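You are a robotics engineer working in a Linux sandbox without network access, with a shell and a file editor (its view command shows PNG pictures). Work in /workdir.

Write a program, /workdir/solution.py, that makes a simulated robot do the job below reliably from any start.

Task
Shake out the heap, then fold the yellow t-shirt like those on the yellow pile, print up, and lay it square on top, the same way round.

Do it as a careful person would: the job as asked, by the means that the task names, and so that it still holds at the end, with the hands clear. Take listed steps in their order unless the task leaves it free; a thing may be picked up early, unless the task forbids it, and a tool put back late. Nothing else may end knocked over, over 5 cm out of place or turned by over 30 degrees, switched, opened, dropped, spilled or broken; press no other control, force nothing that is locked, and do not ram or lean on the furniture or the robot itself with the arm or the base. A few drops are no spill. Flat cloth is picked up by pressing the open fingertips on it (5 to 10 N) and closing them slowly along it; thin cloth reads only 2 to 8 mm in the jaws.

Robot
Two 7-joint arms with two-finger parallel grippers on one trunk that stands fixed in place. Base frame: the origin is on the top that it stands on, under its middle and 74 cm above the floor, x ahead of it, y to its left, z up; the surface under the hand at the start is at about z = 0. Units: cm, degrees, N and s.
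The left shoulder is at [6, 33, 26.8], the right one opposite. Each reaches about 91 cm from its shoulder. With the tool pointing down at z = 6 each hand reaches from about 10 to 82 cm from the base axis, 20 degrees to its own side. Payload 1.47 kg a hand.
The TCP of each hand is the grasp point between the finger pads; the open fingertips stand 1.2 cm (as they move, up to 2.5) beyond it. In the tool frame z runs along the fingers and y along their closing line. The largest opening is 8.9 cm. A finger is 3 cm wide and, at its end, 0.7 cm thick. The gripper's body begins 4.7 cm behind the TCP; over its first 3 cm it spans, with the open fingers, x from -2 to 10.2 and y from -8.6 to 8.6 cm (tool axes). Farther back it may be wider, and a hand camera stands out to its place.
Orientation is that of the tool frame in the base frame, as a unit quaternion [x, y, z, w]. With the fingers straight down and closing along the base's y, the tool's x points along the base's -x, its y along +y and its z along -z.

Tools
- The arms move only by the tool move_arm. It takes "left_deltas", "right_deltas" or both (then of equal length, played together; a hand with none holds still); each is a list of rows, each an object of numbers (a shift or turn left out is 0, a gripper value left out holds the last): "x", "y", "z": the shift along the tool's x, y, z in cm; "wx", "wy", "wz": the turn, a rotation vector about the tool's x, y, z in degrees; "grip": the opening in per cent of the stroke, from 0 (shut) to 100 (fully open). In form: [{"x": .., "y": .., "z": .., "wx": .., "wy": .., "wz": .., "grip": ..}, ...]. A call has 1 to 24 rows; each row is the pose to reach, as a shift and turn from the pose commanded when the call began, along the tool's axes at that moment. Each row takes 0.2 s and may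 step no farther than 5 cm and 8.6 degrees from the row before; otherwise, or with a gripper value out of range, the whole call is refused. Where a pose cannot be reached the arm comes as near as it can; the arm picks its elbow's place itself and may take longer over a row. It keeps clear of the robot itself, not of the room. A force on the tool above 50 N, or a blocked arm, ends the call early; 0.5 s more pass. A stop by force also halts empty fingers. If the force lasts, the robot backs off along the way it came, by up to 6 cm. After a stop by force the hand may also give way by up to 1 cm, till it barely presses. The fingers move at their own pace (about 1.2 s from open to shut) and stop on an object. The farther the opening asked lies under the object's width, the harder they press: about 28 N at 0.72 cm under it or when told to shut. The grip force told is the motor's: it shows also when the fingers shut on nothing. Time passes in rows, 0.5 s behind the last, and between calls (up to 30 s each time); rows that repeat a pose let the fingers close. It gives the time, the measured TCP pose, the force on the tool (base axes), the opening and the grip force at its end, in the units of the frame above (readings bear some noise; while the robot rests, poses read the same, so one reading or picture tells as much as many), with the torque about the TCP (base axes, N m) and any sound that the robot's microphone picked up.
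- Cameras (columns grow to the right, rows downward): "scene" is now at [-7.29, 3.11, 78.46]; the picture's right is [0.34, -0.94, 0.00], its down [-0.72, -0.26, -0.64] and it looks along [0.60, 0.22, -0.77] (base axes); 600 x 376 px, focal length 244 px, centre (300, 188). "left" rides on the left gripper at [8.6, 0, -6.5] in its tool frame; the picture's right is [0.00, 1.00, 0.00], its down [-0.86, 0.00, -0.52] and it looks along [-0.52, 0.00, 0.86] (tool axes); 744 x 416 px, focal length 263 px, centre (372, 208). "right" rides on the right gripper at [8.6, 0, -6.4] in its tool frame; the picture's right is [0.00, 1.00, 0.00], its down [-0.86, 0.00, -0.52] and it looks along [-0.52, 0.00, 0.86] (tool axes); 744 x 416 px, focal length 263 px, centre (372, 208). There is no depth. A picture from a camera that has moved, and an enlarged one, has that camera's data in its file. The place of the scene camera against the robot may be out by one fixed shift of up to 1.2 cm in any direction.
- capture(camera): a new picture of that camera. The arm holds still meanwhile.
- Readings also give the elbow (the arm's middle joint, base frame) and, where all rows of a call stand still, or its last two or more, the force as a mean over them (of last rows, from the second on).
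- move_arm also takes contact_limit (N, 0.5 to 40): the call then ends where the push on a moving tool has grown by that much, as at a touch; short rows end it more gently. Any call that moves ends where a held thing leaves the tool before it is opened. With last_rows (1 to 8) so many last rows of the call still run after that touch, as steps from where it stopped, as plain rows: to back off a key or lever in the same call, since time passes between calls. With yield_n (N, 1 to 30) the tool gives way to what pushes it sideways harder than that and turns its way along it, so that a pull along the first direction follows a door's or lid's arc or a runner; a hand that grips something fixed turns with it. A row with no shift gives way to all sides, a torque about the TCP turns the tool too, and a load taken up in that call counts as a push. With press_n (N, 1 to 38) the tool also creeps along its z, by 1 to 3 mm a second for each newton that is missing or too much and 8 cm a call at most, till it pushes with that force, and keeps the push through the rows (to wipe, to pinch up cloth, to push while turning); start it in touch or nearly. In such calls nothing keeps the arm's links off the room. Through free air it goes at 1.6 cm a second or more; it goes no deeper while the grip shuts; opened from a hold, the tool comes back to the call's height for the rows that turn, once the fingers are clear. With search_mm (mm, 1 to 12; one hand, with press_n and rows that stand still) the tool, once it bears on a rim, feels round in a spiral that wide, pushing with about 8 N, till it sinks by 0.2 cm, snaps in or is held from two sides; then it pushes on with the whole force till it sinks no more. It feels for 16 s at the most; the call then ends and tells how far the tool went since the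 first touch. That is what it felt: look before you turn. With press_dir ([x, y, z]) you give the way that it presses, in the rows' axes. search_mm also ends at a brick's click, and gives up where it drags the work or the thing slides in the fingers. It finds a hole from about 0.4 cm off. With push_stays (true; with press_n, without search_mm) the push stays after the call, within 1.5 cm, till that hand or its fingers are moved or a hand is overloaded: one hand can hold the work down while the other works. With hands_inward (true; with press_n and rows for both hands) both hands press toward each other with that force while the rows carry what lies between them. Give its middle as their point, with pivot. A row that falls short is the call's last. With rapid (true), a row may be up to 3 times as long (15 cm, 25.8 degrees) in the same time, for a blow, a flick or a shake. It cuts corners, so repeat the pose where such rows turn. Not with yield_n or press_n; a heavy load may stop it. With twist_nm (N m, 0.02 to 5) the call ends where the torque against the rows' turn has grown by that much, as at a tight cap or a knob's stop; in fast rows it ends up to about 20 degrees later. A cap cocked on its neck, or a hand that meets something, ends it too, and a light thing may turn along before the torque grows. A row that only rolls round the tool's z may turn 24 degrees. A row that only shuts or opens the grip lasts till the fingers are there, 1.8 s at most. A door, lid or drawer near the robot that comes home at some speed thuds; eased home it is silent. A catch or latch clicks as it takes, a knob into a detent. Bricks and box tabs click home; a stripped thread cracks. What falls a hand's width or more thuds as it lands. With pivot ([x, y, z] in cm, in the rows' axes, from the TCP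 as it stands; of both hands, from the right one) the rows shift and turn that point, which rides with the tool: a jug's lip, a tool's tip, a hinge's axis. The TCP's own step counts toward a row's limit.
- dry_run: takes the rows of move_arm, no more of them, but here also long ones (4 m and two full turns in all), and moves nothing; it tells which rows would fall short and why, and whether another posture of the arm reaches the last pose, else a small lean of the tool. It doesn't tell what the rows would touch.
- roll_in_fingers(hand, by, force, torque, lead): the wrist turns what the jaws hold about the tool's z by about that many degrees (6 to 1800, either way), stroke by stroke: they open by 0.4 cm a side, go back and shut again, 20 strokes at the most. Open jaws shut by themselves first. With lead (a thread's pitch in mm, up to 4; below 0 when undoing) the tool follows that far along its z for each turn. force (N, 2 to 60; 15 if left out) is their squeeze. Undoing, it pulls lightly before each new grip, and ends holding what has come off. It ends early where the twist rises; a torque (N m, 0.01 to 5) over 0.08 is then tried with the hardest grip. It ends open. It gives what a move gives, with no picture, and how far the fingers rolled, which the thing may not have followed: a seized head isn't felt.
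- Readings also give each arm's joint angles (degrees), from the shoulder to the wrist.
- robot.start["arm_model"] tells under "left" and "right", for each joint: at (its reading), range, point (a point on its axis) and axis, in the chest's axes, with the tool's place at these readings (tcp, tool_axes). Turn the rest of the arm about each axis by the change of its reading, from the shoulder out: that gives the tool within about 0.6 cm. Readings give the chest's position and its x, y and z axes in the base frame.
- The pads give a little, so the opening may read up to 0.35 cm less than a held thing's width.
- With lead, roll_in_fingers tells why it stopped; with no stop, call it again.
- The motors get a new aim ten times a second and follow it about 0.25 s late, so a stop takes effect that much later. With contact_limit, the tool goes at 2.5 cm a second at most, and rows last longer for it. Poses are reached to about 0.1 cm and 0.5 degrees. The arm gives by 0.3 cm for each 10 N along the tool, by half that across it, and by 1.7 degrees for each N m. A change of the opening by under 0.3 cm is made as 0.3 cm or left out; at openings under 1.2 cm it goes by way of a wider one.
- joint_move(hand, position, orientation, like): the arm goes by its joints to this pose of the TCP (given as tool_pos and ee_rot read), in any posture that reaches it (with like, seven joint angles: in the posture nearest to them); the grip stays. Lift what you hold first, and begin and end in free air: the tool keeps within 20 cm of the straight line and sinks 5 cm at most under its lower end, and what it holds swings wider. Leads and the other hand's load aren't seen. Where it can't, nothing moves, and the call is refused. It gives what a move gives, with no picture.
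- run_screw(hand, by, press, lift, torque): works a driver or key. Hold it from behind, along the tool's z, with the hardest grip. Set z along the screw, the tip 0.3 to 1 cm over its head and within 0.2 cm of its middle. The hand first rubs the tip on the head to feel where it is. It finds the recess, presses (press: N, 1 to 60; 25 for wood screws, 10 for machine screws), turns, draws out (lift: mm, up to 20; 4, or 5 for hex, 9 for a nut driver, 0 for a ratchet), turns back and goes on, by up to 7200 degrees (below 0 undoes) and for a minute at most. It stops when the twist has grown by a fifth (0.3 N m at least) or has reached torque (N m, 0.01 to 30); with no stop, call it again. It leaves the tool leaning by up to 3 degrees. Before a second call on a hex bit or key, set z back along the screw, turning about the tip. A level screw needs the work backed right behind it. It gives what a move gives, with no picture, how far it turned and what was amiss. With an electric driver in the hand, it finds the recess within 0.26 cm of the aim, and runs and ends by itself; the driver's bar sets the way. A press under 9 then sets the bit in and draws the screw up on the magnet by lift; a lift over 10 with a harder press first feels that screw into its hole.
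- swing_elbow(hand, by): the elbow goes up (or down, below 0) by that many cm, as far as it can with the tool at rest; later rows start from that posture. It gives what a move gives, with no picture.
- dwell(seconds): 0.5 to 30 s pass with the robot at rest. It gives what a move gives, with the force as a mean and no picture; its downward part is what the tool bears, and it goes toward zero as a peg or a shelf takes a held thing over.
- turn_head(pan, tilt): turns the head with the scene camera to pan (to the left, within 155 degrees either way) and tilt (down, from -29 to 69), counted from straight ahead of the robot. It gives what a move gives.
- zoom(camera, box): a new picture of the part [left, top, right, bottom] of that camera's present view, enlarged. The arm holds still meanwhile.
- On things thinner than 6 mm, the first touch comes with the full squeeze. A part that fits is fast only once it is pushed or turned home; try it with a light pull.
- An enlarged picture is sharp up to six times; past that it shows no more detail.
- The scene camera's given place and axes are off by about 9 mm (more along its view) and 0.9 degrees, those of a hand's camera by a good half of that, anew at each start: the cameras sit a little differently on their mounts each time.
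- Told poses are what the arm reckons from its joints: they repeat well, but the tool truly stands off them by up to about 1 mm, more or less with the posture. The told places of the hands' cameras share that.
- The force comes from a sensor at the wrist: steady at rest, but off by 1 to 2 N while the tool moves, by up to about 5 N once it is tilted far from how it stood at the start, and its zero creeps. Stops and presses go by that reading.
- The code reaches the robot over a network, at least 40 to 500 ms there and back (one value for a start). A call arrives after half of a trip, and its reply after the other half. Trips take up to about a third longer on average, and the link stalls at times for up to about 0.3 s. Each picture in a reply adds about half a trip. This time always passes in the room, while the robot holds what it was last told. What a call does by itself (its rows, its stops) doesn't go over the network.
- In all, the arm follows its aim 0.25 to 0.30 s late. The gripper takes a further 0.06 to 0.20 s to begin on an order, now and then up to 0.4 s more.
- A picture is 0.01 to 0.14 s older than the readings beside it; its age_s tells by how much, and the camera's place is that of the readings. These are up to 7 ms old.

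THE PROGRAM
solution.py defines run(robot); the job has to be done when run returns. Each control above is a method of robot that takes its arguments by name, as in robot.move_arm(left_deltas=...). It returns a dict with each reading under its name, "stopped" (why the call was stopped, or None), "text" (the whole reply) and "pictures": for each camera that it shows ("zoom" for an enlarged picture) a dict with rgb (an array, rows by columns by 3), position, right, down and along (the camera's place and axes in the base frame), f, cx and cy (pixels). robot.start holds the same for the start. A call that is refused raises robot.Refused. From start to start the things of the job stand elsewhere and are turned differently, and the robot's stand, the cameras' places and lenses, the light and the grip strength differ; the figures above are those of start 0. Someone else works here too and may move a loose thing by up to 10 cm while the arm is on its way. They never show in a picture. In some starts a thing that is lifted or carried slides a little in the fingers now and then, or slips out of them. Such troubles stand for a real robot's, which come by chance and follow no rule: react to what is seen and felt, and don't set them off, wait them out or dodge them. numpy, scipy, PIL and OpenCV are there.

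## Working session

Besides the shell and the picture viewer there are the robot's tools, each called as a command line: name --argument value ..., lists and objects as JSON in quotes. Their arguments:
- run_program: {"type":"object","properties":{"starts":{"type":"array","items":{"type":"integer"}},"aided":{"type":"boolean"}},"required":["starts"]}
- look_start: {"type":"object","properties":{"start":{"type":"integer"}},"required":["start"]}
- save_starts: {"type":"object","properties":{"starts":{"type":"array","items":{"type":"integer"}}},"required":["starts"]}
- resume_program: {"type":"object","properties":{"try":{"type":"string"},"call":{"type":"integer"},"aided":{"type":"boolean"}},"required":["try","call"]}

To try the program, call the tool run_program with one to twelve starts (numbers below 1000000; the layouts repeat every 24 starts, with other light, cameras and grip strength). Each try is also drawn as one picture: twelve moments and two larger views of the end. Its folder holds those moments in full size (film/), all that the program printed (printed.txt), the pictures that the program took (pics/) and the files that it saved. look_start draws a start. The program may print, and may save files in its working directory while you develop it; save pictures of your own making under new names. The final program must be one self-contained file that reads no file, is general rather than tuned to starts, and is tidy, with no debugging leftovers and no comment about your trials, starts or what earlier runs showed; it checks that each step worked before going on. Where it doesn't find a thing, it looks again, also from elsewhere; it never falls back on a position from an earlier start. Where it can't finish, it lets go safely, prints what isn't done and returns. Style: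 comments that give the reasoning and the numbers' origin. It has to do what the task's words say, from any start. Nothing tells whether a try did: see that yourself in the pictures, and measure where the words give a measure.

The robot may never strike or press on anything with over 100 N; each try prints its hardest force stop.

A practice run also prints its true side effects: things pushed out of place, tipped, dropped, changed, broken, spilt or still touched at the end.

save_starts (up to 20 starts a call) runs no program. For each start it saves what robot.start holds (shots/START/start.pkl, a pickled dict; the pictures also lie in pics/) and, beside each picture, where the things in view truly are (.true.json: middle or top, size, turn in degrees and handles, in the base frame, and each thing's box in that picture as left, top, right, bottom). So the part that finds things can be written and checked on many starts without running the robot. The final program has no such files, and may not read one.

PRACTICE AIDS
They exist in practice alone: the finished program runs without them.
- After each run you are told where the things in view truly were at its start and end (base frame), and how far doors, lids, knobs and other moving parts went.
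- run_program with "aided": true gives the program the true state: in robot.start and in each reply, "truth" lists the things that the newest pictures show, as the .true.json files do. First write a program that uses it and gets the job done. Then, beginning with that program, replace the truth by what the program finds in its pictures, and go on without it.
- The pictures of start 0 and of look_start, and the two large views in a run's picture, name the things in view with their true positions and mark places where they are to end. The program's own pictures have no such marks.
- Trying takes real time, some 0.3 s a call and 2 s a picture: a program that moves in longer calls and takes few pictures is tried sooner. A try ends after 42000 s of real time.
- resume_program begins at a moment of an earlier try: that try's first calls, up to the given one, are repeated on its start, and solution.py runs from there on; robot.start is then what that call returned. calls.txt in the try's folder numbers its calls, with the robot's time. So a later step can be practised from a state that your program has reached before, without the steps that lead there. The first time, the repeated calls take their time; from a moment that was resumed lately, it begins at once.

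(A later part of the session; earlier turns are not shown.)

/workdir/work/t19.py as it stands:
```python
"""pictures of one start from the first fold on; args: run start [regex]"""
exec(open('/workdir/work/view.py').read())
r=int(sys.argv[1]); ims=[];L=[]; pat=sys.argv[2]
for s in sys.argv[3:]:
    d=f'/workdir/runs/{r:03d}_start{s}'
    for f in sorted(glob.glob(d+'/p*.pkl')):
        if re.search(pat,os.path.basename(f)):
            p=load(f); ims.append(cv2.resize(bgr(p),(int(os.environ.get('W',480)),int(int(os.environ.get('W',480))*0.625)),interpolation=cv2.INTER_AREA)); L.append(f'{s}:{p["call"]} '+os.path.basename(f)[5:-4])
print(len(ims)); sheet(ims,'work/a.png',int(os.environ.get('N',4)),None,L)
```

View /workdir/work/a.png

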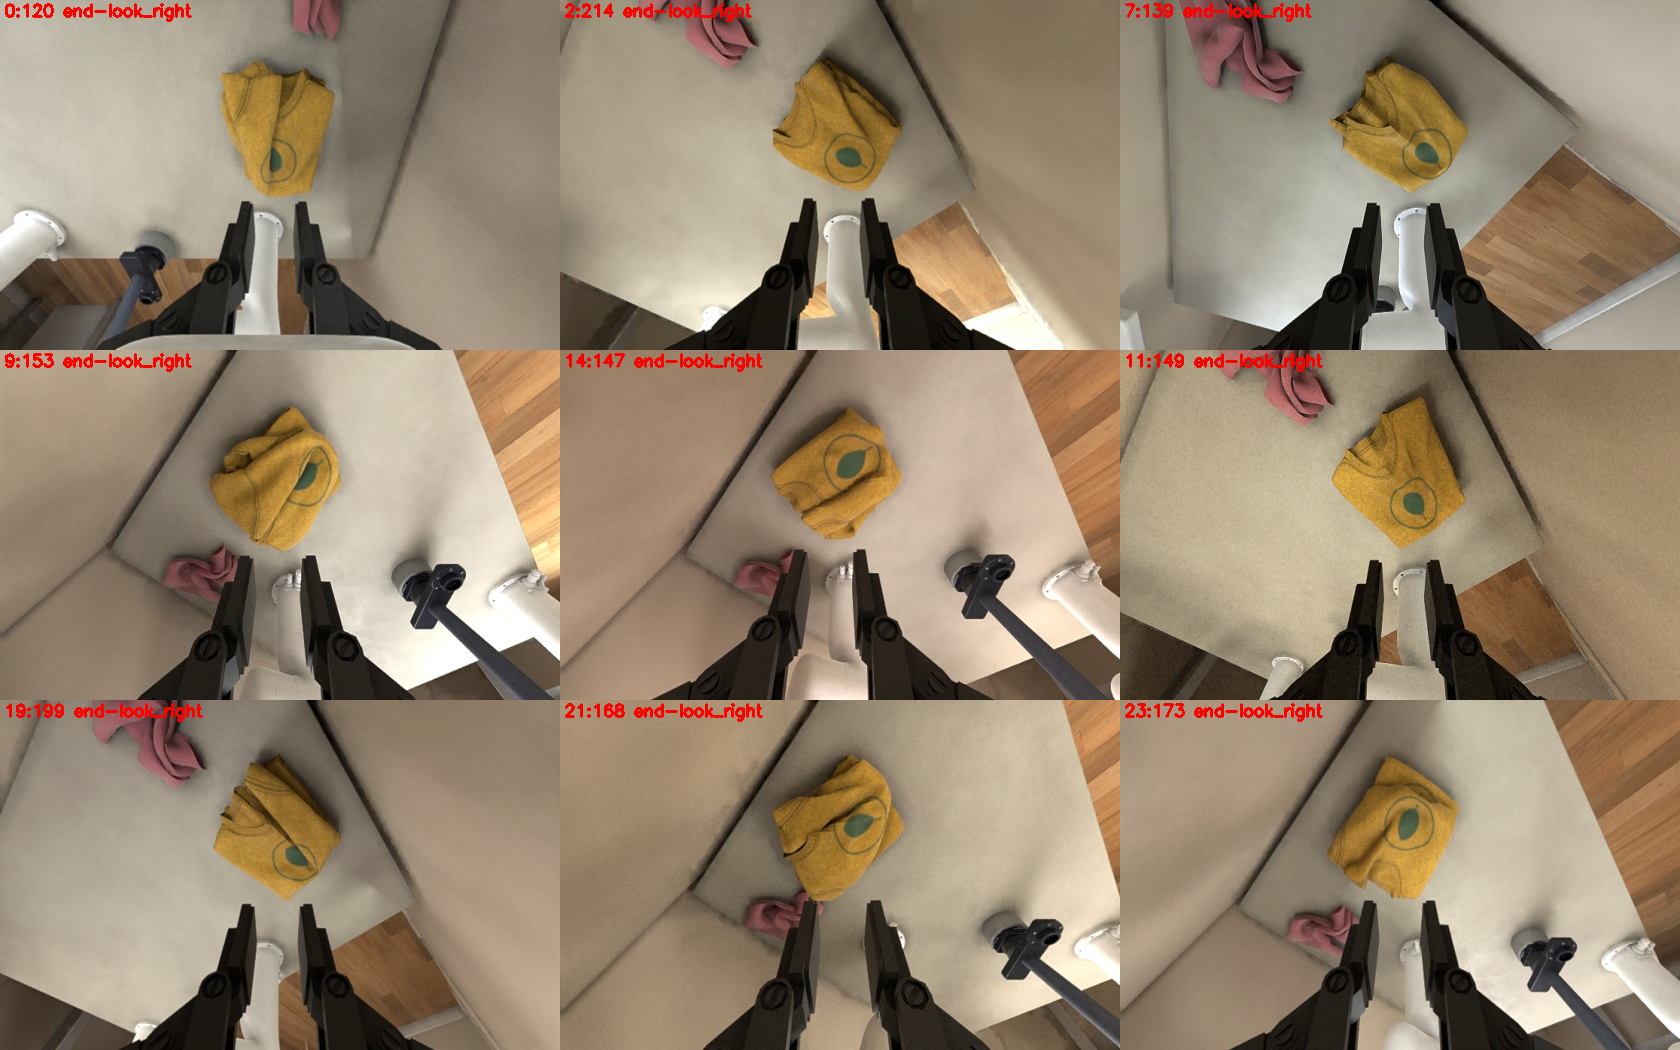

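```bash
cd /workdir && W=400 N=4 python3 work/t19.py 15 'lifted_zoom|over_zoom|laid_zoom|end_zoom' 11 19 21 23 && cp work/a.png work/b.png && W=400 N=4 python3 work/t19.py 15 'lifted_zoom|over_zoom|laid_zoom|end_zoom' 0 2 7 9 14
```

```text
16
20
```

View /workdir/work/b.png

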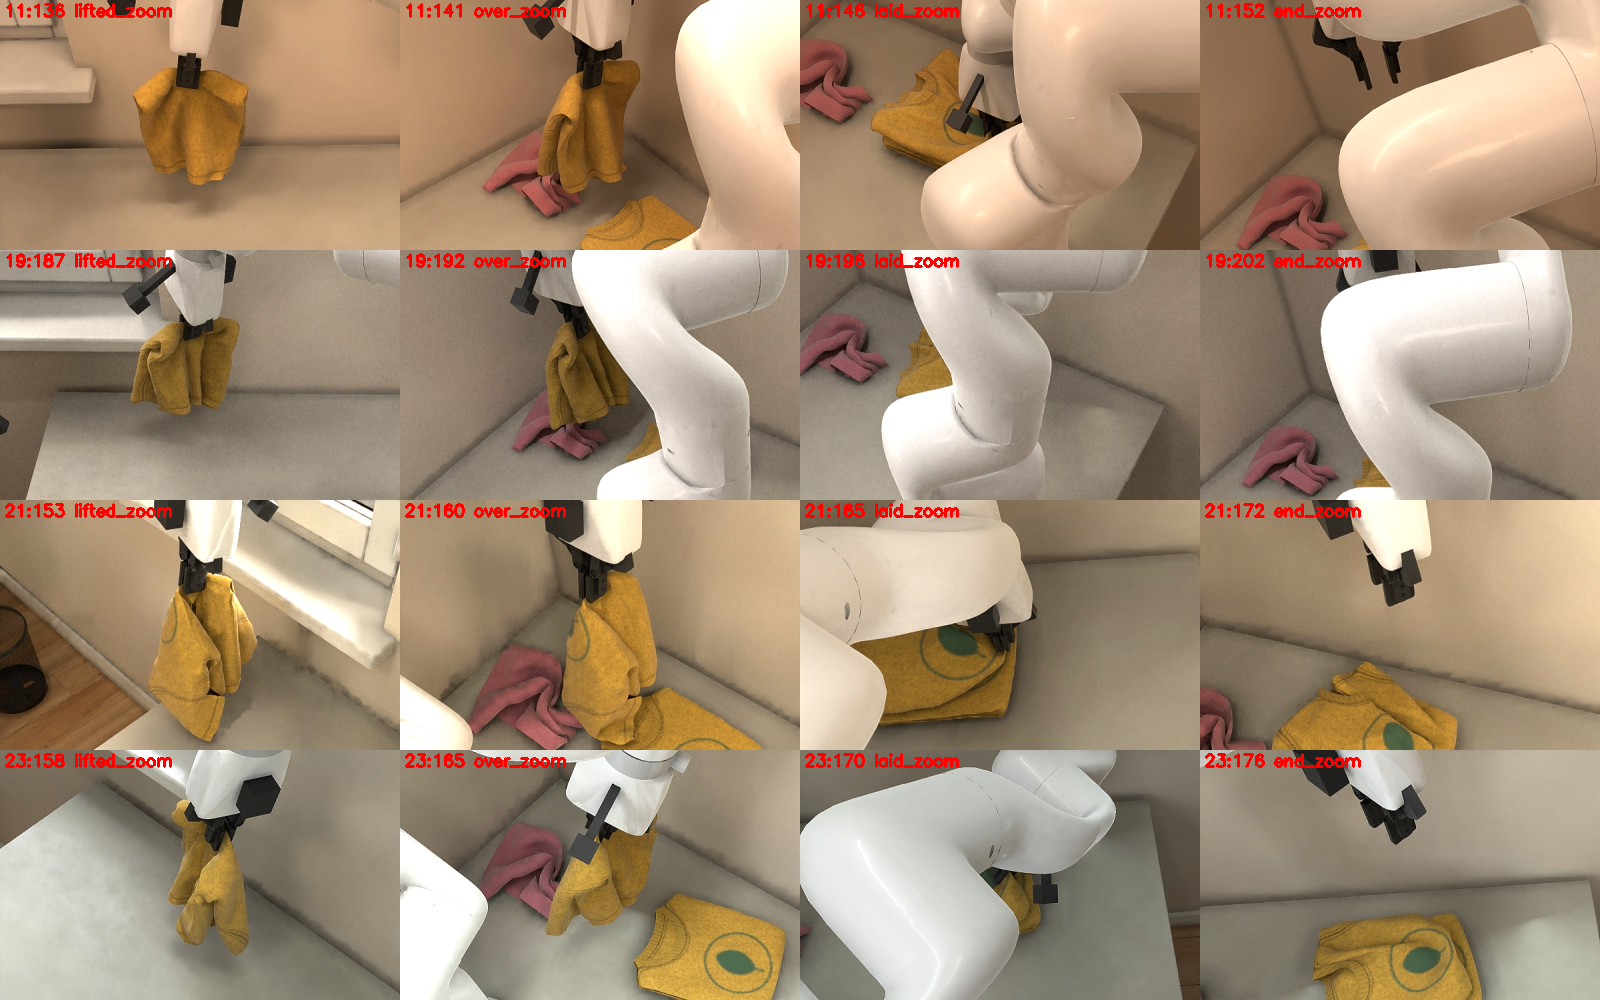

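View /workdir/work/a.png

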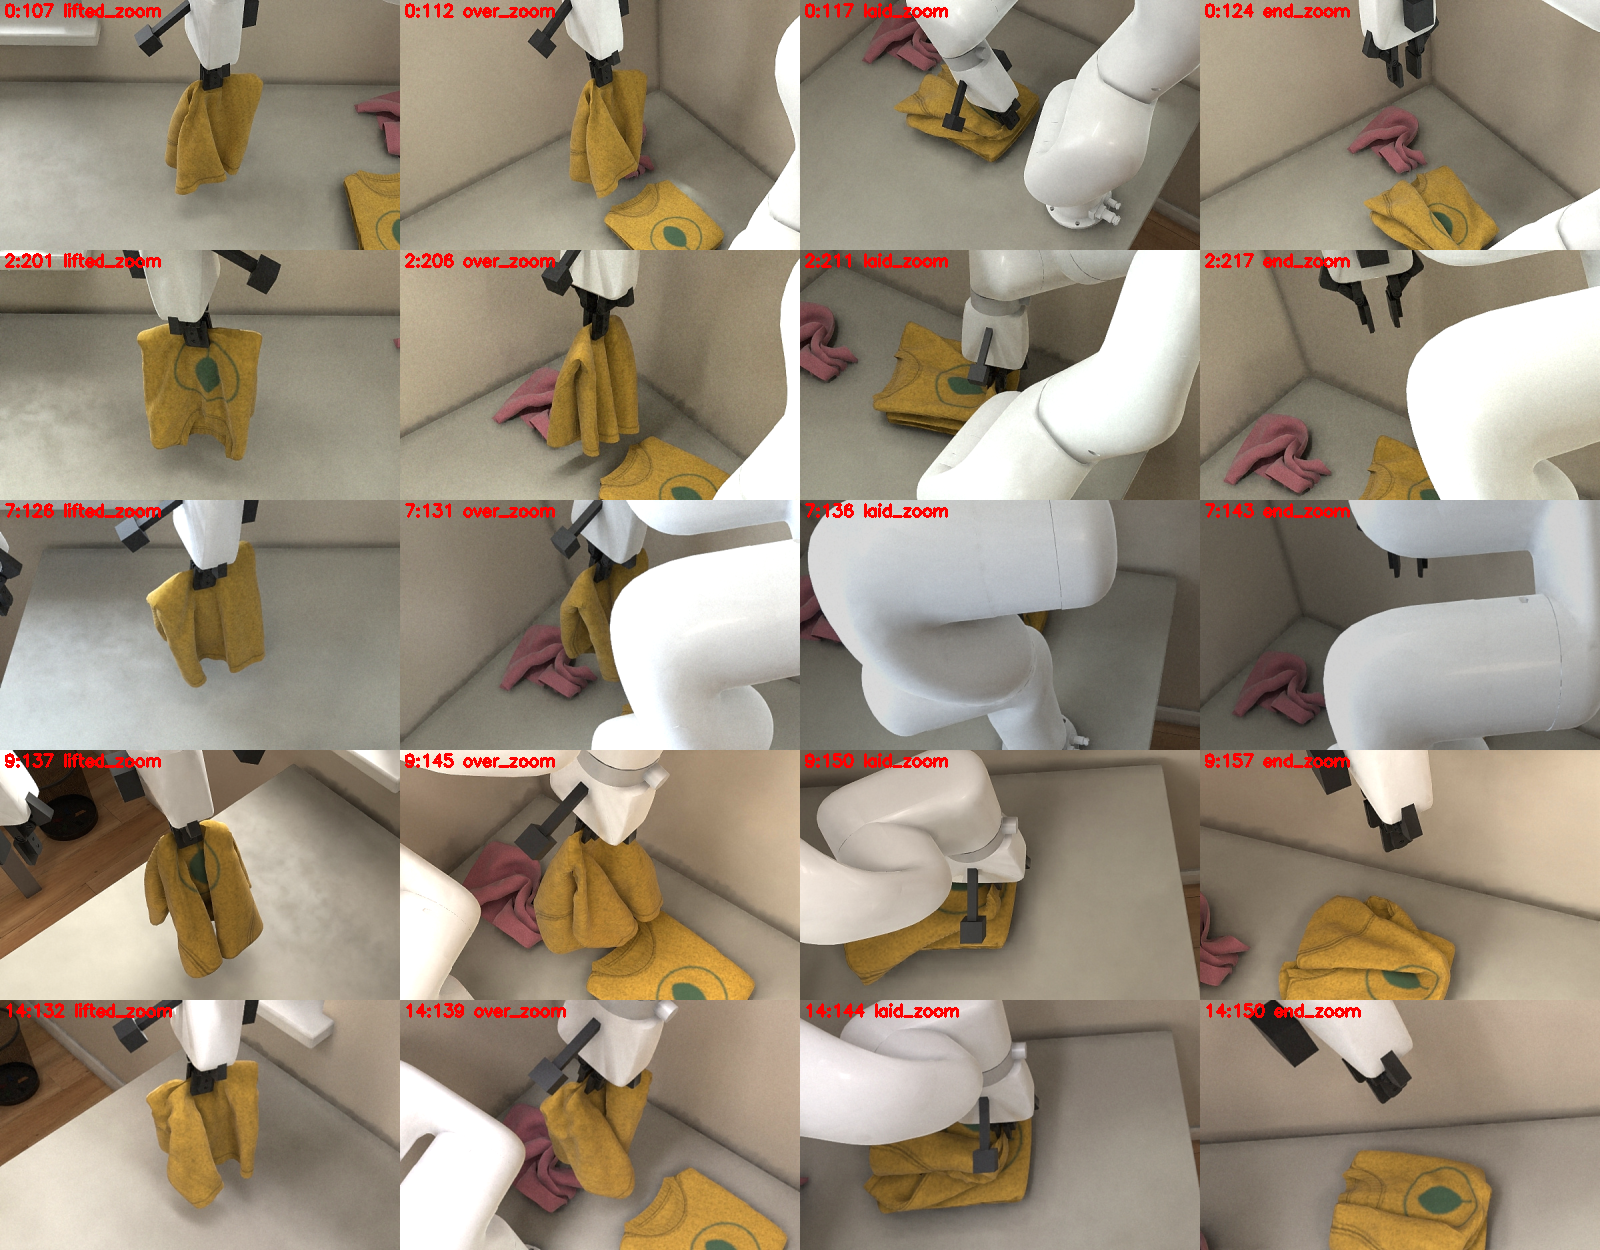

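```bash
cd /workdir && for s in 11 19 21 23 0 2 7 9 14; do echo "== $s"; sed -n '/^>> stack/,/RESULT/p' runs/015_start$s/log.txt | grep -v "pic\|turn" | sed 's/ el .*//' | cut -c1-170 | head -12; done
```

```text
== 11
>> stack
>> take
[127 t=237.6 r=4888] move {'rapid': True} R 3 [39.8, 5.3, 12.0, 89.1, 0.3, 10.1] w 2.6 F [0.2, 0.6, 0.3]
   realign [39.7, 5.3] [0.2, 0.0] 1.0
[129 t=239.2 r=4906] move  R 4 [40.1, 5.4, 3.8, 89.0, 0.2, 10.1] w 4.0 F [0.0, 0.2, 0.3]
[130 t=240.5 r=4950] move {'press_n': 7} R 3 [40.1, 5.5, 3.0, 88.9, 0.4, 10.1] w 4.0 F [0.1, -0.7, 2.8]
[131 t=241.8 r=4991] move {'press_n': 7} R 3 [40.2, 5.5, 2.9, 89.1, 0.6, 10.1] w 4.0 F [0.4, -1.6, 5.4]
[132 t=243.6 r=5067] move {'press_n': 7} R 6 [42.1, 5.6, 3.1, 89.3, 0.5, 10.2] w 0.7 F [-1.3, -0.2, 7.3]
[133 t=246.1 r=5158] move  R 9 [57.5, 4.9, 29.4, 88.6, -0.1, 9.8] w 0.6 F [0.3, 0.3, -0.7]
[137 t=250.1 r=5304] move  R 14 [46.3, -49.2, 30.2, 90.6, -0.4, 9.9] w 0.6 F [-0.2, 0.3, -0.9]
[142 t=256.6 r=5585] move  R 14 [23.1, -49.6, 7.6, 91.0, 0.2, 10.1] w 0.6 F [1.3, 0.5, 1.2]
[147 t=260.9 r=5798] move  R 9 [18.7, -49.6, 16.5, 90.9, 0.2, 9.9] w 2.6 F [0.2, 0.1, 0.1]
== 19
>> stack
>> take
[178 t=405.3 r=7796] move {'rapid': True} R 5 [44.8, 0.5, 11.9, 120.7, 0.1, 0.1] w 2.7 F [-0.3, 0.3, -0.3]
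   realign [44.8, 0.3] [0.5, 0.0] 0.9
[180 t=408.4 r=7822] move  R 4 [45.2, 0.3, 3.7, 120.8, -0.0, 0.2] w 5.8 F [-0.2, 0.3, 0.0]
[181 t=409.9 r=7852] move {'press_n': 7} R 3 [45.2, 0.3, 2.8, 120.8, -0.0, 0.2] w 5.8 F [-0.3, 0.3, 0.9]
[182 t=411.4 r=7885] move {'press_n': 7} R 3 [45.4, 0.4, 2.6, 120.8, 0.3, 0.3] w 5.8 F [-0.1, 0.4, 4.7]
[183 t=413.6 r=7938] move {'press_n': 7} R 6 [47.8, 1.9, 2.8, 120.7, 0.0, 0.3] w 1.2 F [-3.8, -0.9, 12.6]
[184 t=416.3 r=8010] move  R 9 [59.8, 8.8, 27.5, 120.5, 11.3, 8.7] w 0.6 F [-0.1, -0.1, -0.8]
[188 t=423.7 r=8155] move  R 18 [49.7, -59.4, 27.8, 95.7, 0.1, 0.1] w 0.6 F [-0.5, 0.3, -0.8]
[193 t=432.3 r=8346] move  R 14 [25.2, -61.8, 7.7, 95.7, 0.2, 0.1] w 0.6 F [0.5, 0.6, 0.3]
[197 t=436.9 r=8456] move  R 9 [21.0, -62.2, 16.6, 95.7, 0.2, 0.0] w 2.6 F [-0.5, 0.4, -0.3]
== 21
>> stack
>> take
[145 t=325.1 r=6020] move {'rapid': True} R 5 [37.8, 0.3, 11.9, -57.5, -5.2, 8.4] w 2.7 F [-0.1, 0.2, -0.3]
   realign [37.8, 0.4] [0.5, -2.0] 1.0
[147 t=327.3 r=6041] move  R 4 [38.3, -1.6, 3.6, -57.3, -5.4, 8.3] w 3.1 F [-0.6, -0.1, -0.2]
[148 t=328.8 r=6089] move {'press_n': 7} R 3 [38.4, -1.4, 3.3, -57.3, -5.3, 8.5] w 3.1 F [0.1, -0.5, 4.4]
[149 t=331.4 r=6190] move {'press_n': 7} R 6 [39.6, -0.4, 3.2, -57.3, -5.4, 8.6] w 0.4 F [-2.0, -0.8, 7.5]
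[150 t=334.3 r=6280] move  R 10 [53.2, 7.8, 30.5, -57.6, -2.0, 11.6] w 0.3 F [0.0, -0.2, -0.9]
>> joint_plan
<< joint_plan 3.2 3 cpu 0.9
[154 t=339.9 r=6405] join {'like': [68, -42, -1, 115, 8, 114, 76]} R 0 [10.2, -13.8, 44.2, -6.3, -10.6, -4.1] w 0.3 F [-0.2, 0.2, -0.8]
[155 t=343.1 r=6505] join {'like': [132, -40, 36, 107, 22, 114, 7]} R 0 [-20.7, -41.6, 43.0, 160.7, 7.6, -0.9] w 0.3 F [-0.2, 0.1, -0.6]
== 23
>> stack
>> take
[149 t=336.5 r=6537] move {'rapid': True} R 3 [31.4, -0.0, 12.0, 16.9, -0.1, -0.0] w 2.7 F [0.6, -0.1, 0.0]
   realign [31.4, -0.0] [-0.2, 0.0] 1.0
[151 t=339.0 r=6566] move  R 4 [31.1, -0.1, 3.6, 15.9, 0.3, -0.2] w 5.8 F [0.2, -0.2, 0.2]
[152 t=340.5 r=6629] move {'press_n': 7} R 3 [31.1, -0.0, 2.8, 15.9, 0.3, -0.2] w 5.8 F [0.4, -0.2, 0.7]
[153 t=342.0 r=6698] move {'press_n': 7} R 3 [31.2, -0.0, 2.5, 15.7, 0.3, -0.4] w 5.8 F [-0.7, -1.1, 6.3]
[154 t=344.9 r=6835] move {'press_n': 7} R 6 [32.1, -2.6, 2.9, 16.3, 0.3, 0.2] w 0.6 F [-1.2, 0.7, 11.4]
[155 t=347.7 r=6923] move  R 9 [35.6, -16.4, 27.8, 16.0, 0.0, -0.2] w 0.6 F [0.1, -0.2, -0.6]
>> joint_plan
<< joint_plan 3.1 3 cpu 0.1
[159 t=351.9 r=7067] join {'like': [94, -46, 0, 122, -5, 108, 62]} R 0 [7.2, -13.0, 42.0, 29.6, 5.4, -3.3] w 0.6 F [0.5, -0.2, -0.6]
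== 0
>> stack
>> take
[98 t=198.1 r=4142] move {'rapid': True} R 6 [44.1, -0.0, 12.0, 110.0, 0.1, -0.1] w 2.7 F [-0.4, 0.0, 0.5]
   realign [43.8, 0.2] [-1.2, -1.0] 1.0
[100 t=200.9 r=4189] move  R 4 [42.4, -0.7, 3.7, 110.5, 0.1, -0.1] w 4.0 F [-0.3, -0.2, 0.5]
[101 t=202.3 r=4237] move {'press_n': 7} R 3 [42.4, -0.7, 2.9, 110.5, 0.1, -0.1] w 4.0 F [-0.4, 0.0, 0.8]
[102 t=203.7 r=4292] move {'press_n': 7} R 3 [42.5, -0.6, 2.7, 110.5, 0.2, 0.0] w 4.0 F [-1.2, -0.8, 6.2]
[103 t=207.5 r=4449] move {'press_n': 7} R 6 [42.6, -0.6, 2.7, 110.7, 0.2, 0.0] w 0.4 F [-1.0, -0.5, 5.9]
[104 t=210.1 r=4543] move  R 9 [42.4, -1.0, 31.0, 109.8, -0.3, 0.1] w 0.4 F [-0.4, -0.2, -0.4]
[108 t=214.0 r=4655] move  R 10 [49.3, -37.6, 31.5, 90.4, 0.3, -0.2] w 0.4 F [-0.7, 0.2, -0.4]
[113 t=220.5 r=4951] move  R 15 [24.4, -37.5, 7.8, 89.9, -20.1, 0.1] w 0.4 F [0.3, 0.1, 0.8]
[118 t=225.6 r=5159] move  R 9 [20.1, -37.5, 16.8, 90.0, -20.1, -0.2] w 2.6 F [-0.5, 0.1, 0.1]
== 2
>> stack
>> take
>> joint_plan
<< joint_plan 4.0 1 cpu 0.1
[192 t=375.2 r=7928] join {'like': [50, 16, 0, 114, -5, 59, 158]} R 0 [38.2, 2.7, 12.0, -106.1, -2.7, -9.8] w 2.7 F [-0.3, -0.7, 1.0]
   realign [38.2, 2.7] [1.2, -0.2] 1.0
[194 t=376.7 r=7938] move  R 4 [39.6, 2.4, 3.7, -106.1, -2.7, -9.6] w 6.2 F [0.1, -0.1, 1.0]
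[195 t=377.9 r=7958] move {'press_n': 7} R 3 [39.4, 2.2, 2.8, -106.1, -2.8, -9.7] w 6.2 F [0.0, -0.2, 1.2]
[196 t=379.1 r=7980] move {'press_n': 7} R 3 [39.5, 2.2, 2.5, -106.2, -2.6, -9.5] w 6.2 F [-1.3, -0.6, 5.6]
[197 t=382.3 r=8045] move {'press_n': 7} R 6 [39.7, 2.3, 3.0, -106.4, -2.7, -9.0] w 0.7 F [0.9, -0.8, 7.3]
[198 t=384.7 r=8092] move  R 8 [39.4, 2.5, 30.0, -105.9, -2.7, -9.7] w 0.7 F [-0.2, -0.3, 0.7]
[202 t=389.3 r=8178] move {'rapid': True} R 18 [43.4, -46.4, 30.5, 105.7, -2.9, 9.5] w 0.6 F [0.1, 0.1, 0.1]
== 7
>> stack
>> take
[116 t=216.0 r=4604] move {'rapid': True} R 9 [35.7, 6.6, 11.6, 115.3, -4.5, 8.7] w 2.6 F [0.0, -0.5, -0.2]
   realign [35.5, 6.8] [0.5, 0.5] 1.0
[118 t=218.2 r=4627] move  R 4 [36.0, 7.4, 3.8, 115.5, -4.3, 8.8] w 8.9 F [0.0, -0.4, -0.2]
[119 t=219.4 r=4648] move {'press_n': 7} R 3 [35.9, 7.5, 2.8, 115.5, -4.3, 8.8] w 8.9 F [0.0, -0.3, -0.2]
[120 t=220.6 r=4683] move {'press_n': 7} R 3 [35.9, 7.6, 2.1, 115.5, -4.3, 8.9] w 8.9 F [0.3, -0.6, 0.8]
[121 t=221.8 r=4751] move {'press_n': 7} R 3 [36.0, 7.8, 1.8, 115.4, -3.9, 9.1] w 8.9 F [0.6, -1.5, 4.1]
[122 t=226.6 r=5010] move {'press_n': 7} R 6 [36.1, 7.7, 3.1, 115.4, -4.0, 9.3] w 0.4 F [0.7, 0.2, 7.3]
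[123 t=228.8 r=5095] move  R 8 [35.9, 7.2, 28.5, 115.4, -4.5, 8.8] w 0.4 F [-0.1, -0.4, -1.0]
>> joint_plan
<< joint_plan 4.3 1 cpu 0.1
== 9
>> stack
>> take
>> joint_plan
<< joint_plan 3.4 3 cpu 1.0
[126 t=233.2 r=4452] join {'like': [110, -39, -2, 85, 14, 133, 49]} R 0 [-2.6, -22.6, 58.2, 69.4, -11.3, -4.5] w 2.7 F [0.4, -0.9, 0.5]
[127 t=235.5 r=4459] join {'like': [94, -30, -17, 112, -11, 103, 83]} R 0 [18.5, -6.4, 41.1, -5.2, 1.3, -6.3] w 2.7 F [-0.2, -0.3, -0.1]
[128 t=237.3 r=4464] join {'like': [61, 21, 0, 108, 0, 51, 122]} R 0 [32.9, 14.6, 12.0, -61.2, -0.3, 0.0] w 2.7 F [0.2, -0.6, 0.0]
   realign [32.9, 14.5] [0.5, 0.2] 1.0
[130 t=238.8 r=4477] move  R 4 [33.4, 14.8, 3.7, -61.7, 0.3, 0.1] w 6.3 F [0.0, -0.3, 0.3]
[131 t=240.0 r=4506] move {'press_n': 7} R 3 [33.4, 14.8, 2.8, -61.7, 0.3, 0.1] w 6.3 F [-0.3, -0.6, 0.4]
[132 t=242.2 r=4575] move {'press_n': 7} R 3 [33.4, 14.8, 2.3, -61.8, 0.2, 0.1] w 6.2 F [-0.2, -0.2, 6.6]
[133 t=250.2 r=4960] move {'press_n': 7} R 6 [33.4, 14.9, 2.8, -61.8, 0.2, 0.1] w 0.6 F [-1.0, -0.4, 7.0]
== 14
>> stack
>> take
>> joint_plan
<< joint_plan 3.0 4 cpu 0.9
[119 t=250.7 r=5037] join {'like': [130, -41, 10, 98, 5, 101, -13]} R 0 [-16.7, -19.8, 57.0, 154.0, -15.2, 15.2] w 2.7 F [0.0, -0.4, -0.1]
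[120 t=252.1 r=5041] join {'like': [113, -50, 24, 108, 12, 114, -24]} R 0 [-15.0, -27.2, 47.5, 159.6, 3.1, 7.7] w 2.7 F [0.3, -0.6, -0.2]
[121 t=253.7 r=5046] join {'like': [89, -47, -2, 104, -10, 97, -49]} R 0 [12.4, -9.4, 57.3, 132.7, 10.1, 24.9] w 2.7 F [0.8, 0.3, -0.1]
[122 t=256.0 r=5052] join {'like': [47, 14, 0, 120, 14, 44, -79]} R 0 [38.8, 6.6, 12.0, 116.5, -4.2, 8.8] w 2.7 F [0.4, -0.2, 0.2]
   realign [38.8, 6.6] [-0.5, -0.5] 1.0
[124 t=258.2 r=5065] move  R 4 [38.3, 6.0, 3.8, 116.0, -4.7, 9.3] w 8.9 F [0.7, -0.2, 0.2]
[125 t=259.7 r=5101] move {'press_n': 7} R 3 [38.2, 6.2, 2.9, 116.0, -4.7, 9.3] w 8.9 F [-0.1, -0.1, 0.1]
[126 t=261.2 r=5138] move {'press_n': 7} R 3 [38.2, 6.3, 2.0, 116.0, -4.6, 9.3] w 8.9 F [0.2, -0.5, 0.2]
```

```bash
cd /workdir && W=560 N=3 python3 work/t19.py 15 'fold_across-meas|stack-take|lifted_right' 11 19 21 23
```

```text
12
```

View /workdir/work/a.png

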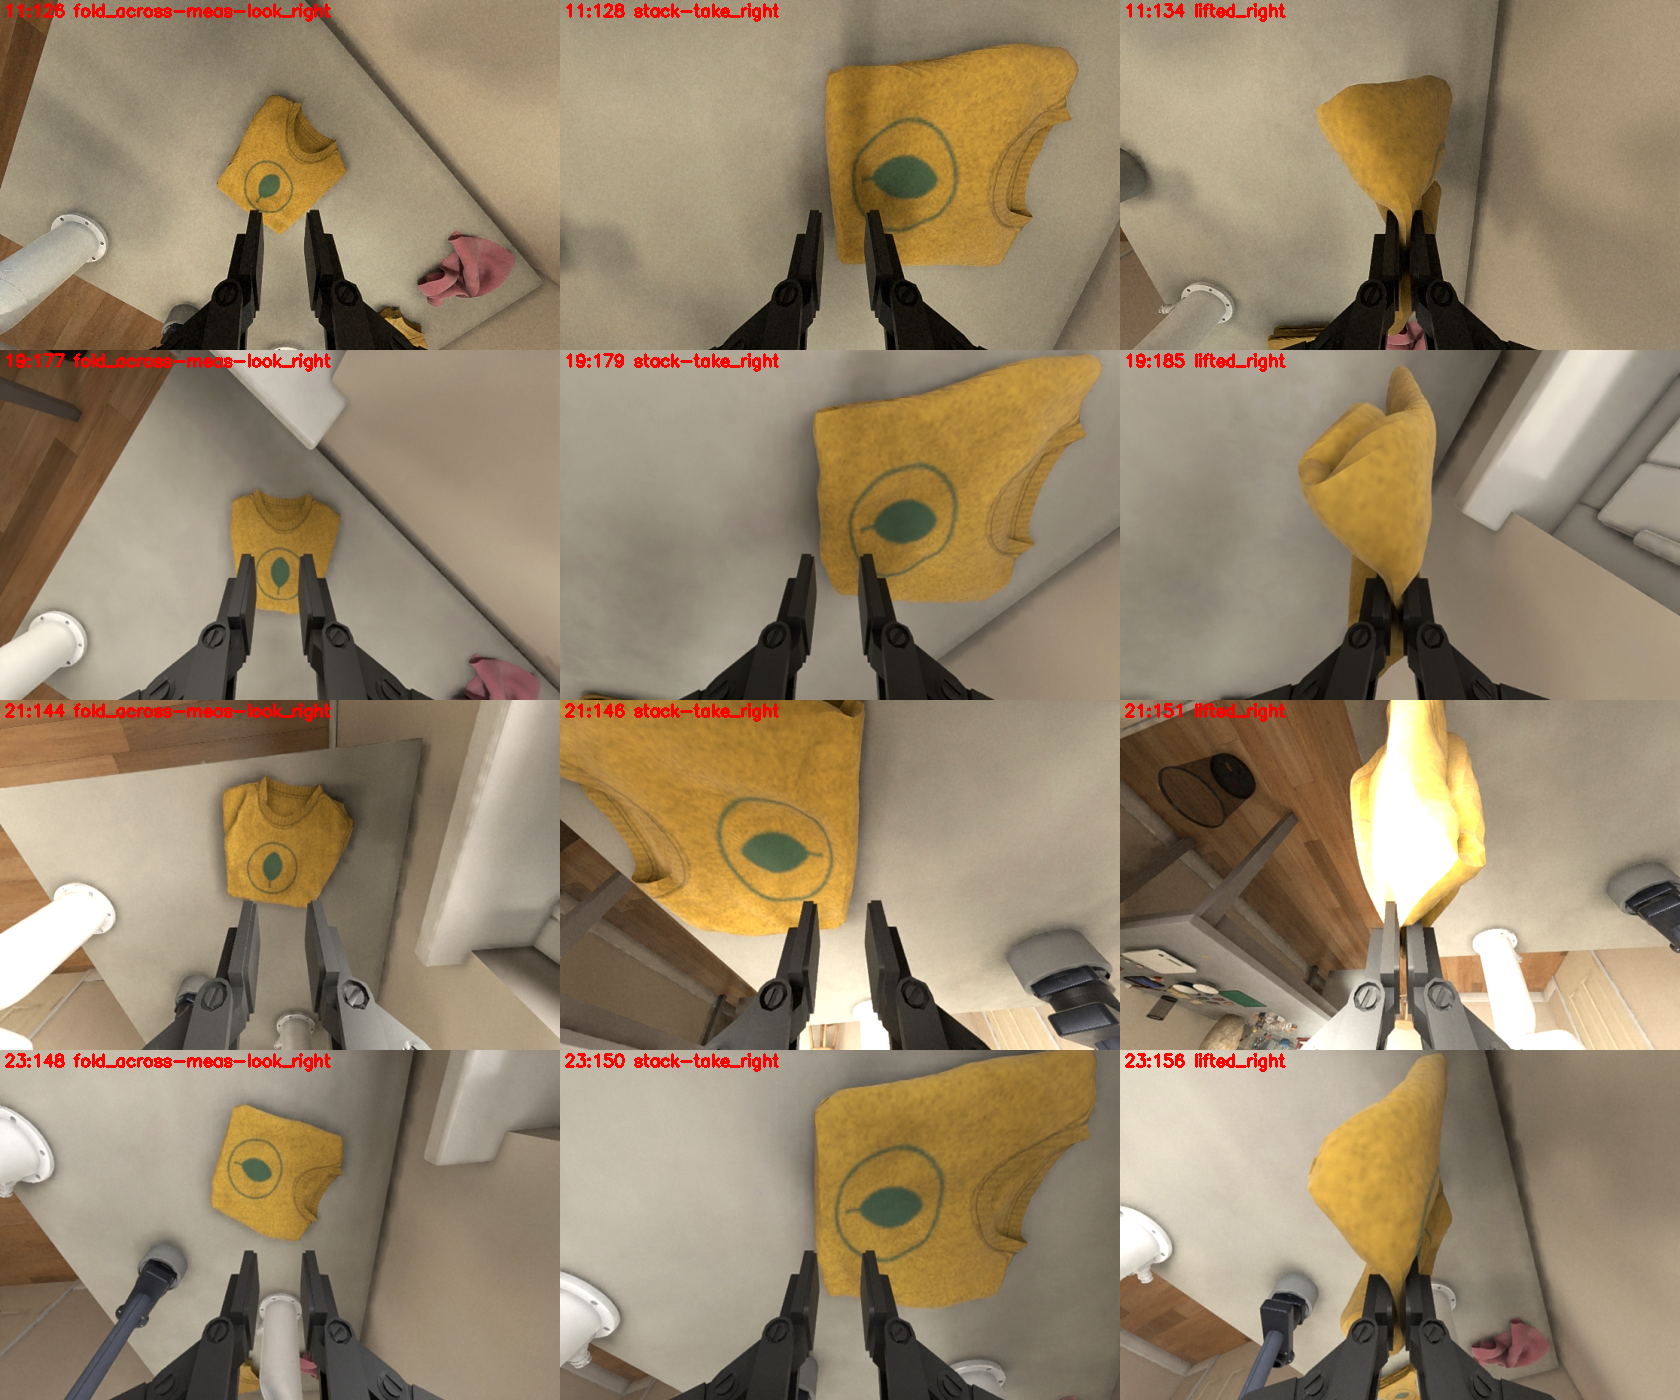

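```bash
cd /workdir && wc -l src/*.py solution.py
```

```text
   286 src/a_geo.py
    65 src/b_see.py
   292 src/b_see2.py
   347 src/c_arm.py
   604 src/d_job.py
    73 src/y_log.py
    93 src/z10.py
    64 src/z11.py
    79 src/z14.py
    72 src/z15.py
  1739 solution.py
  3714 total
```

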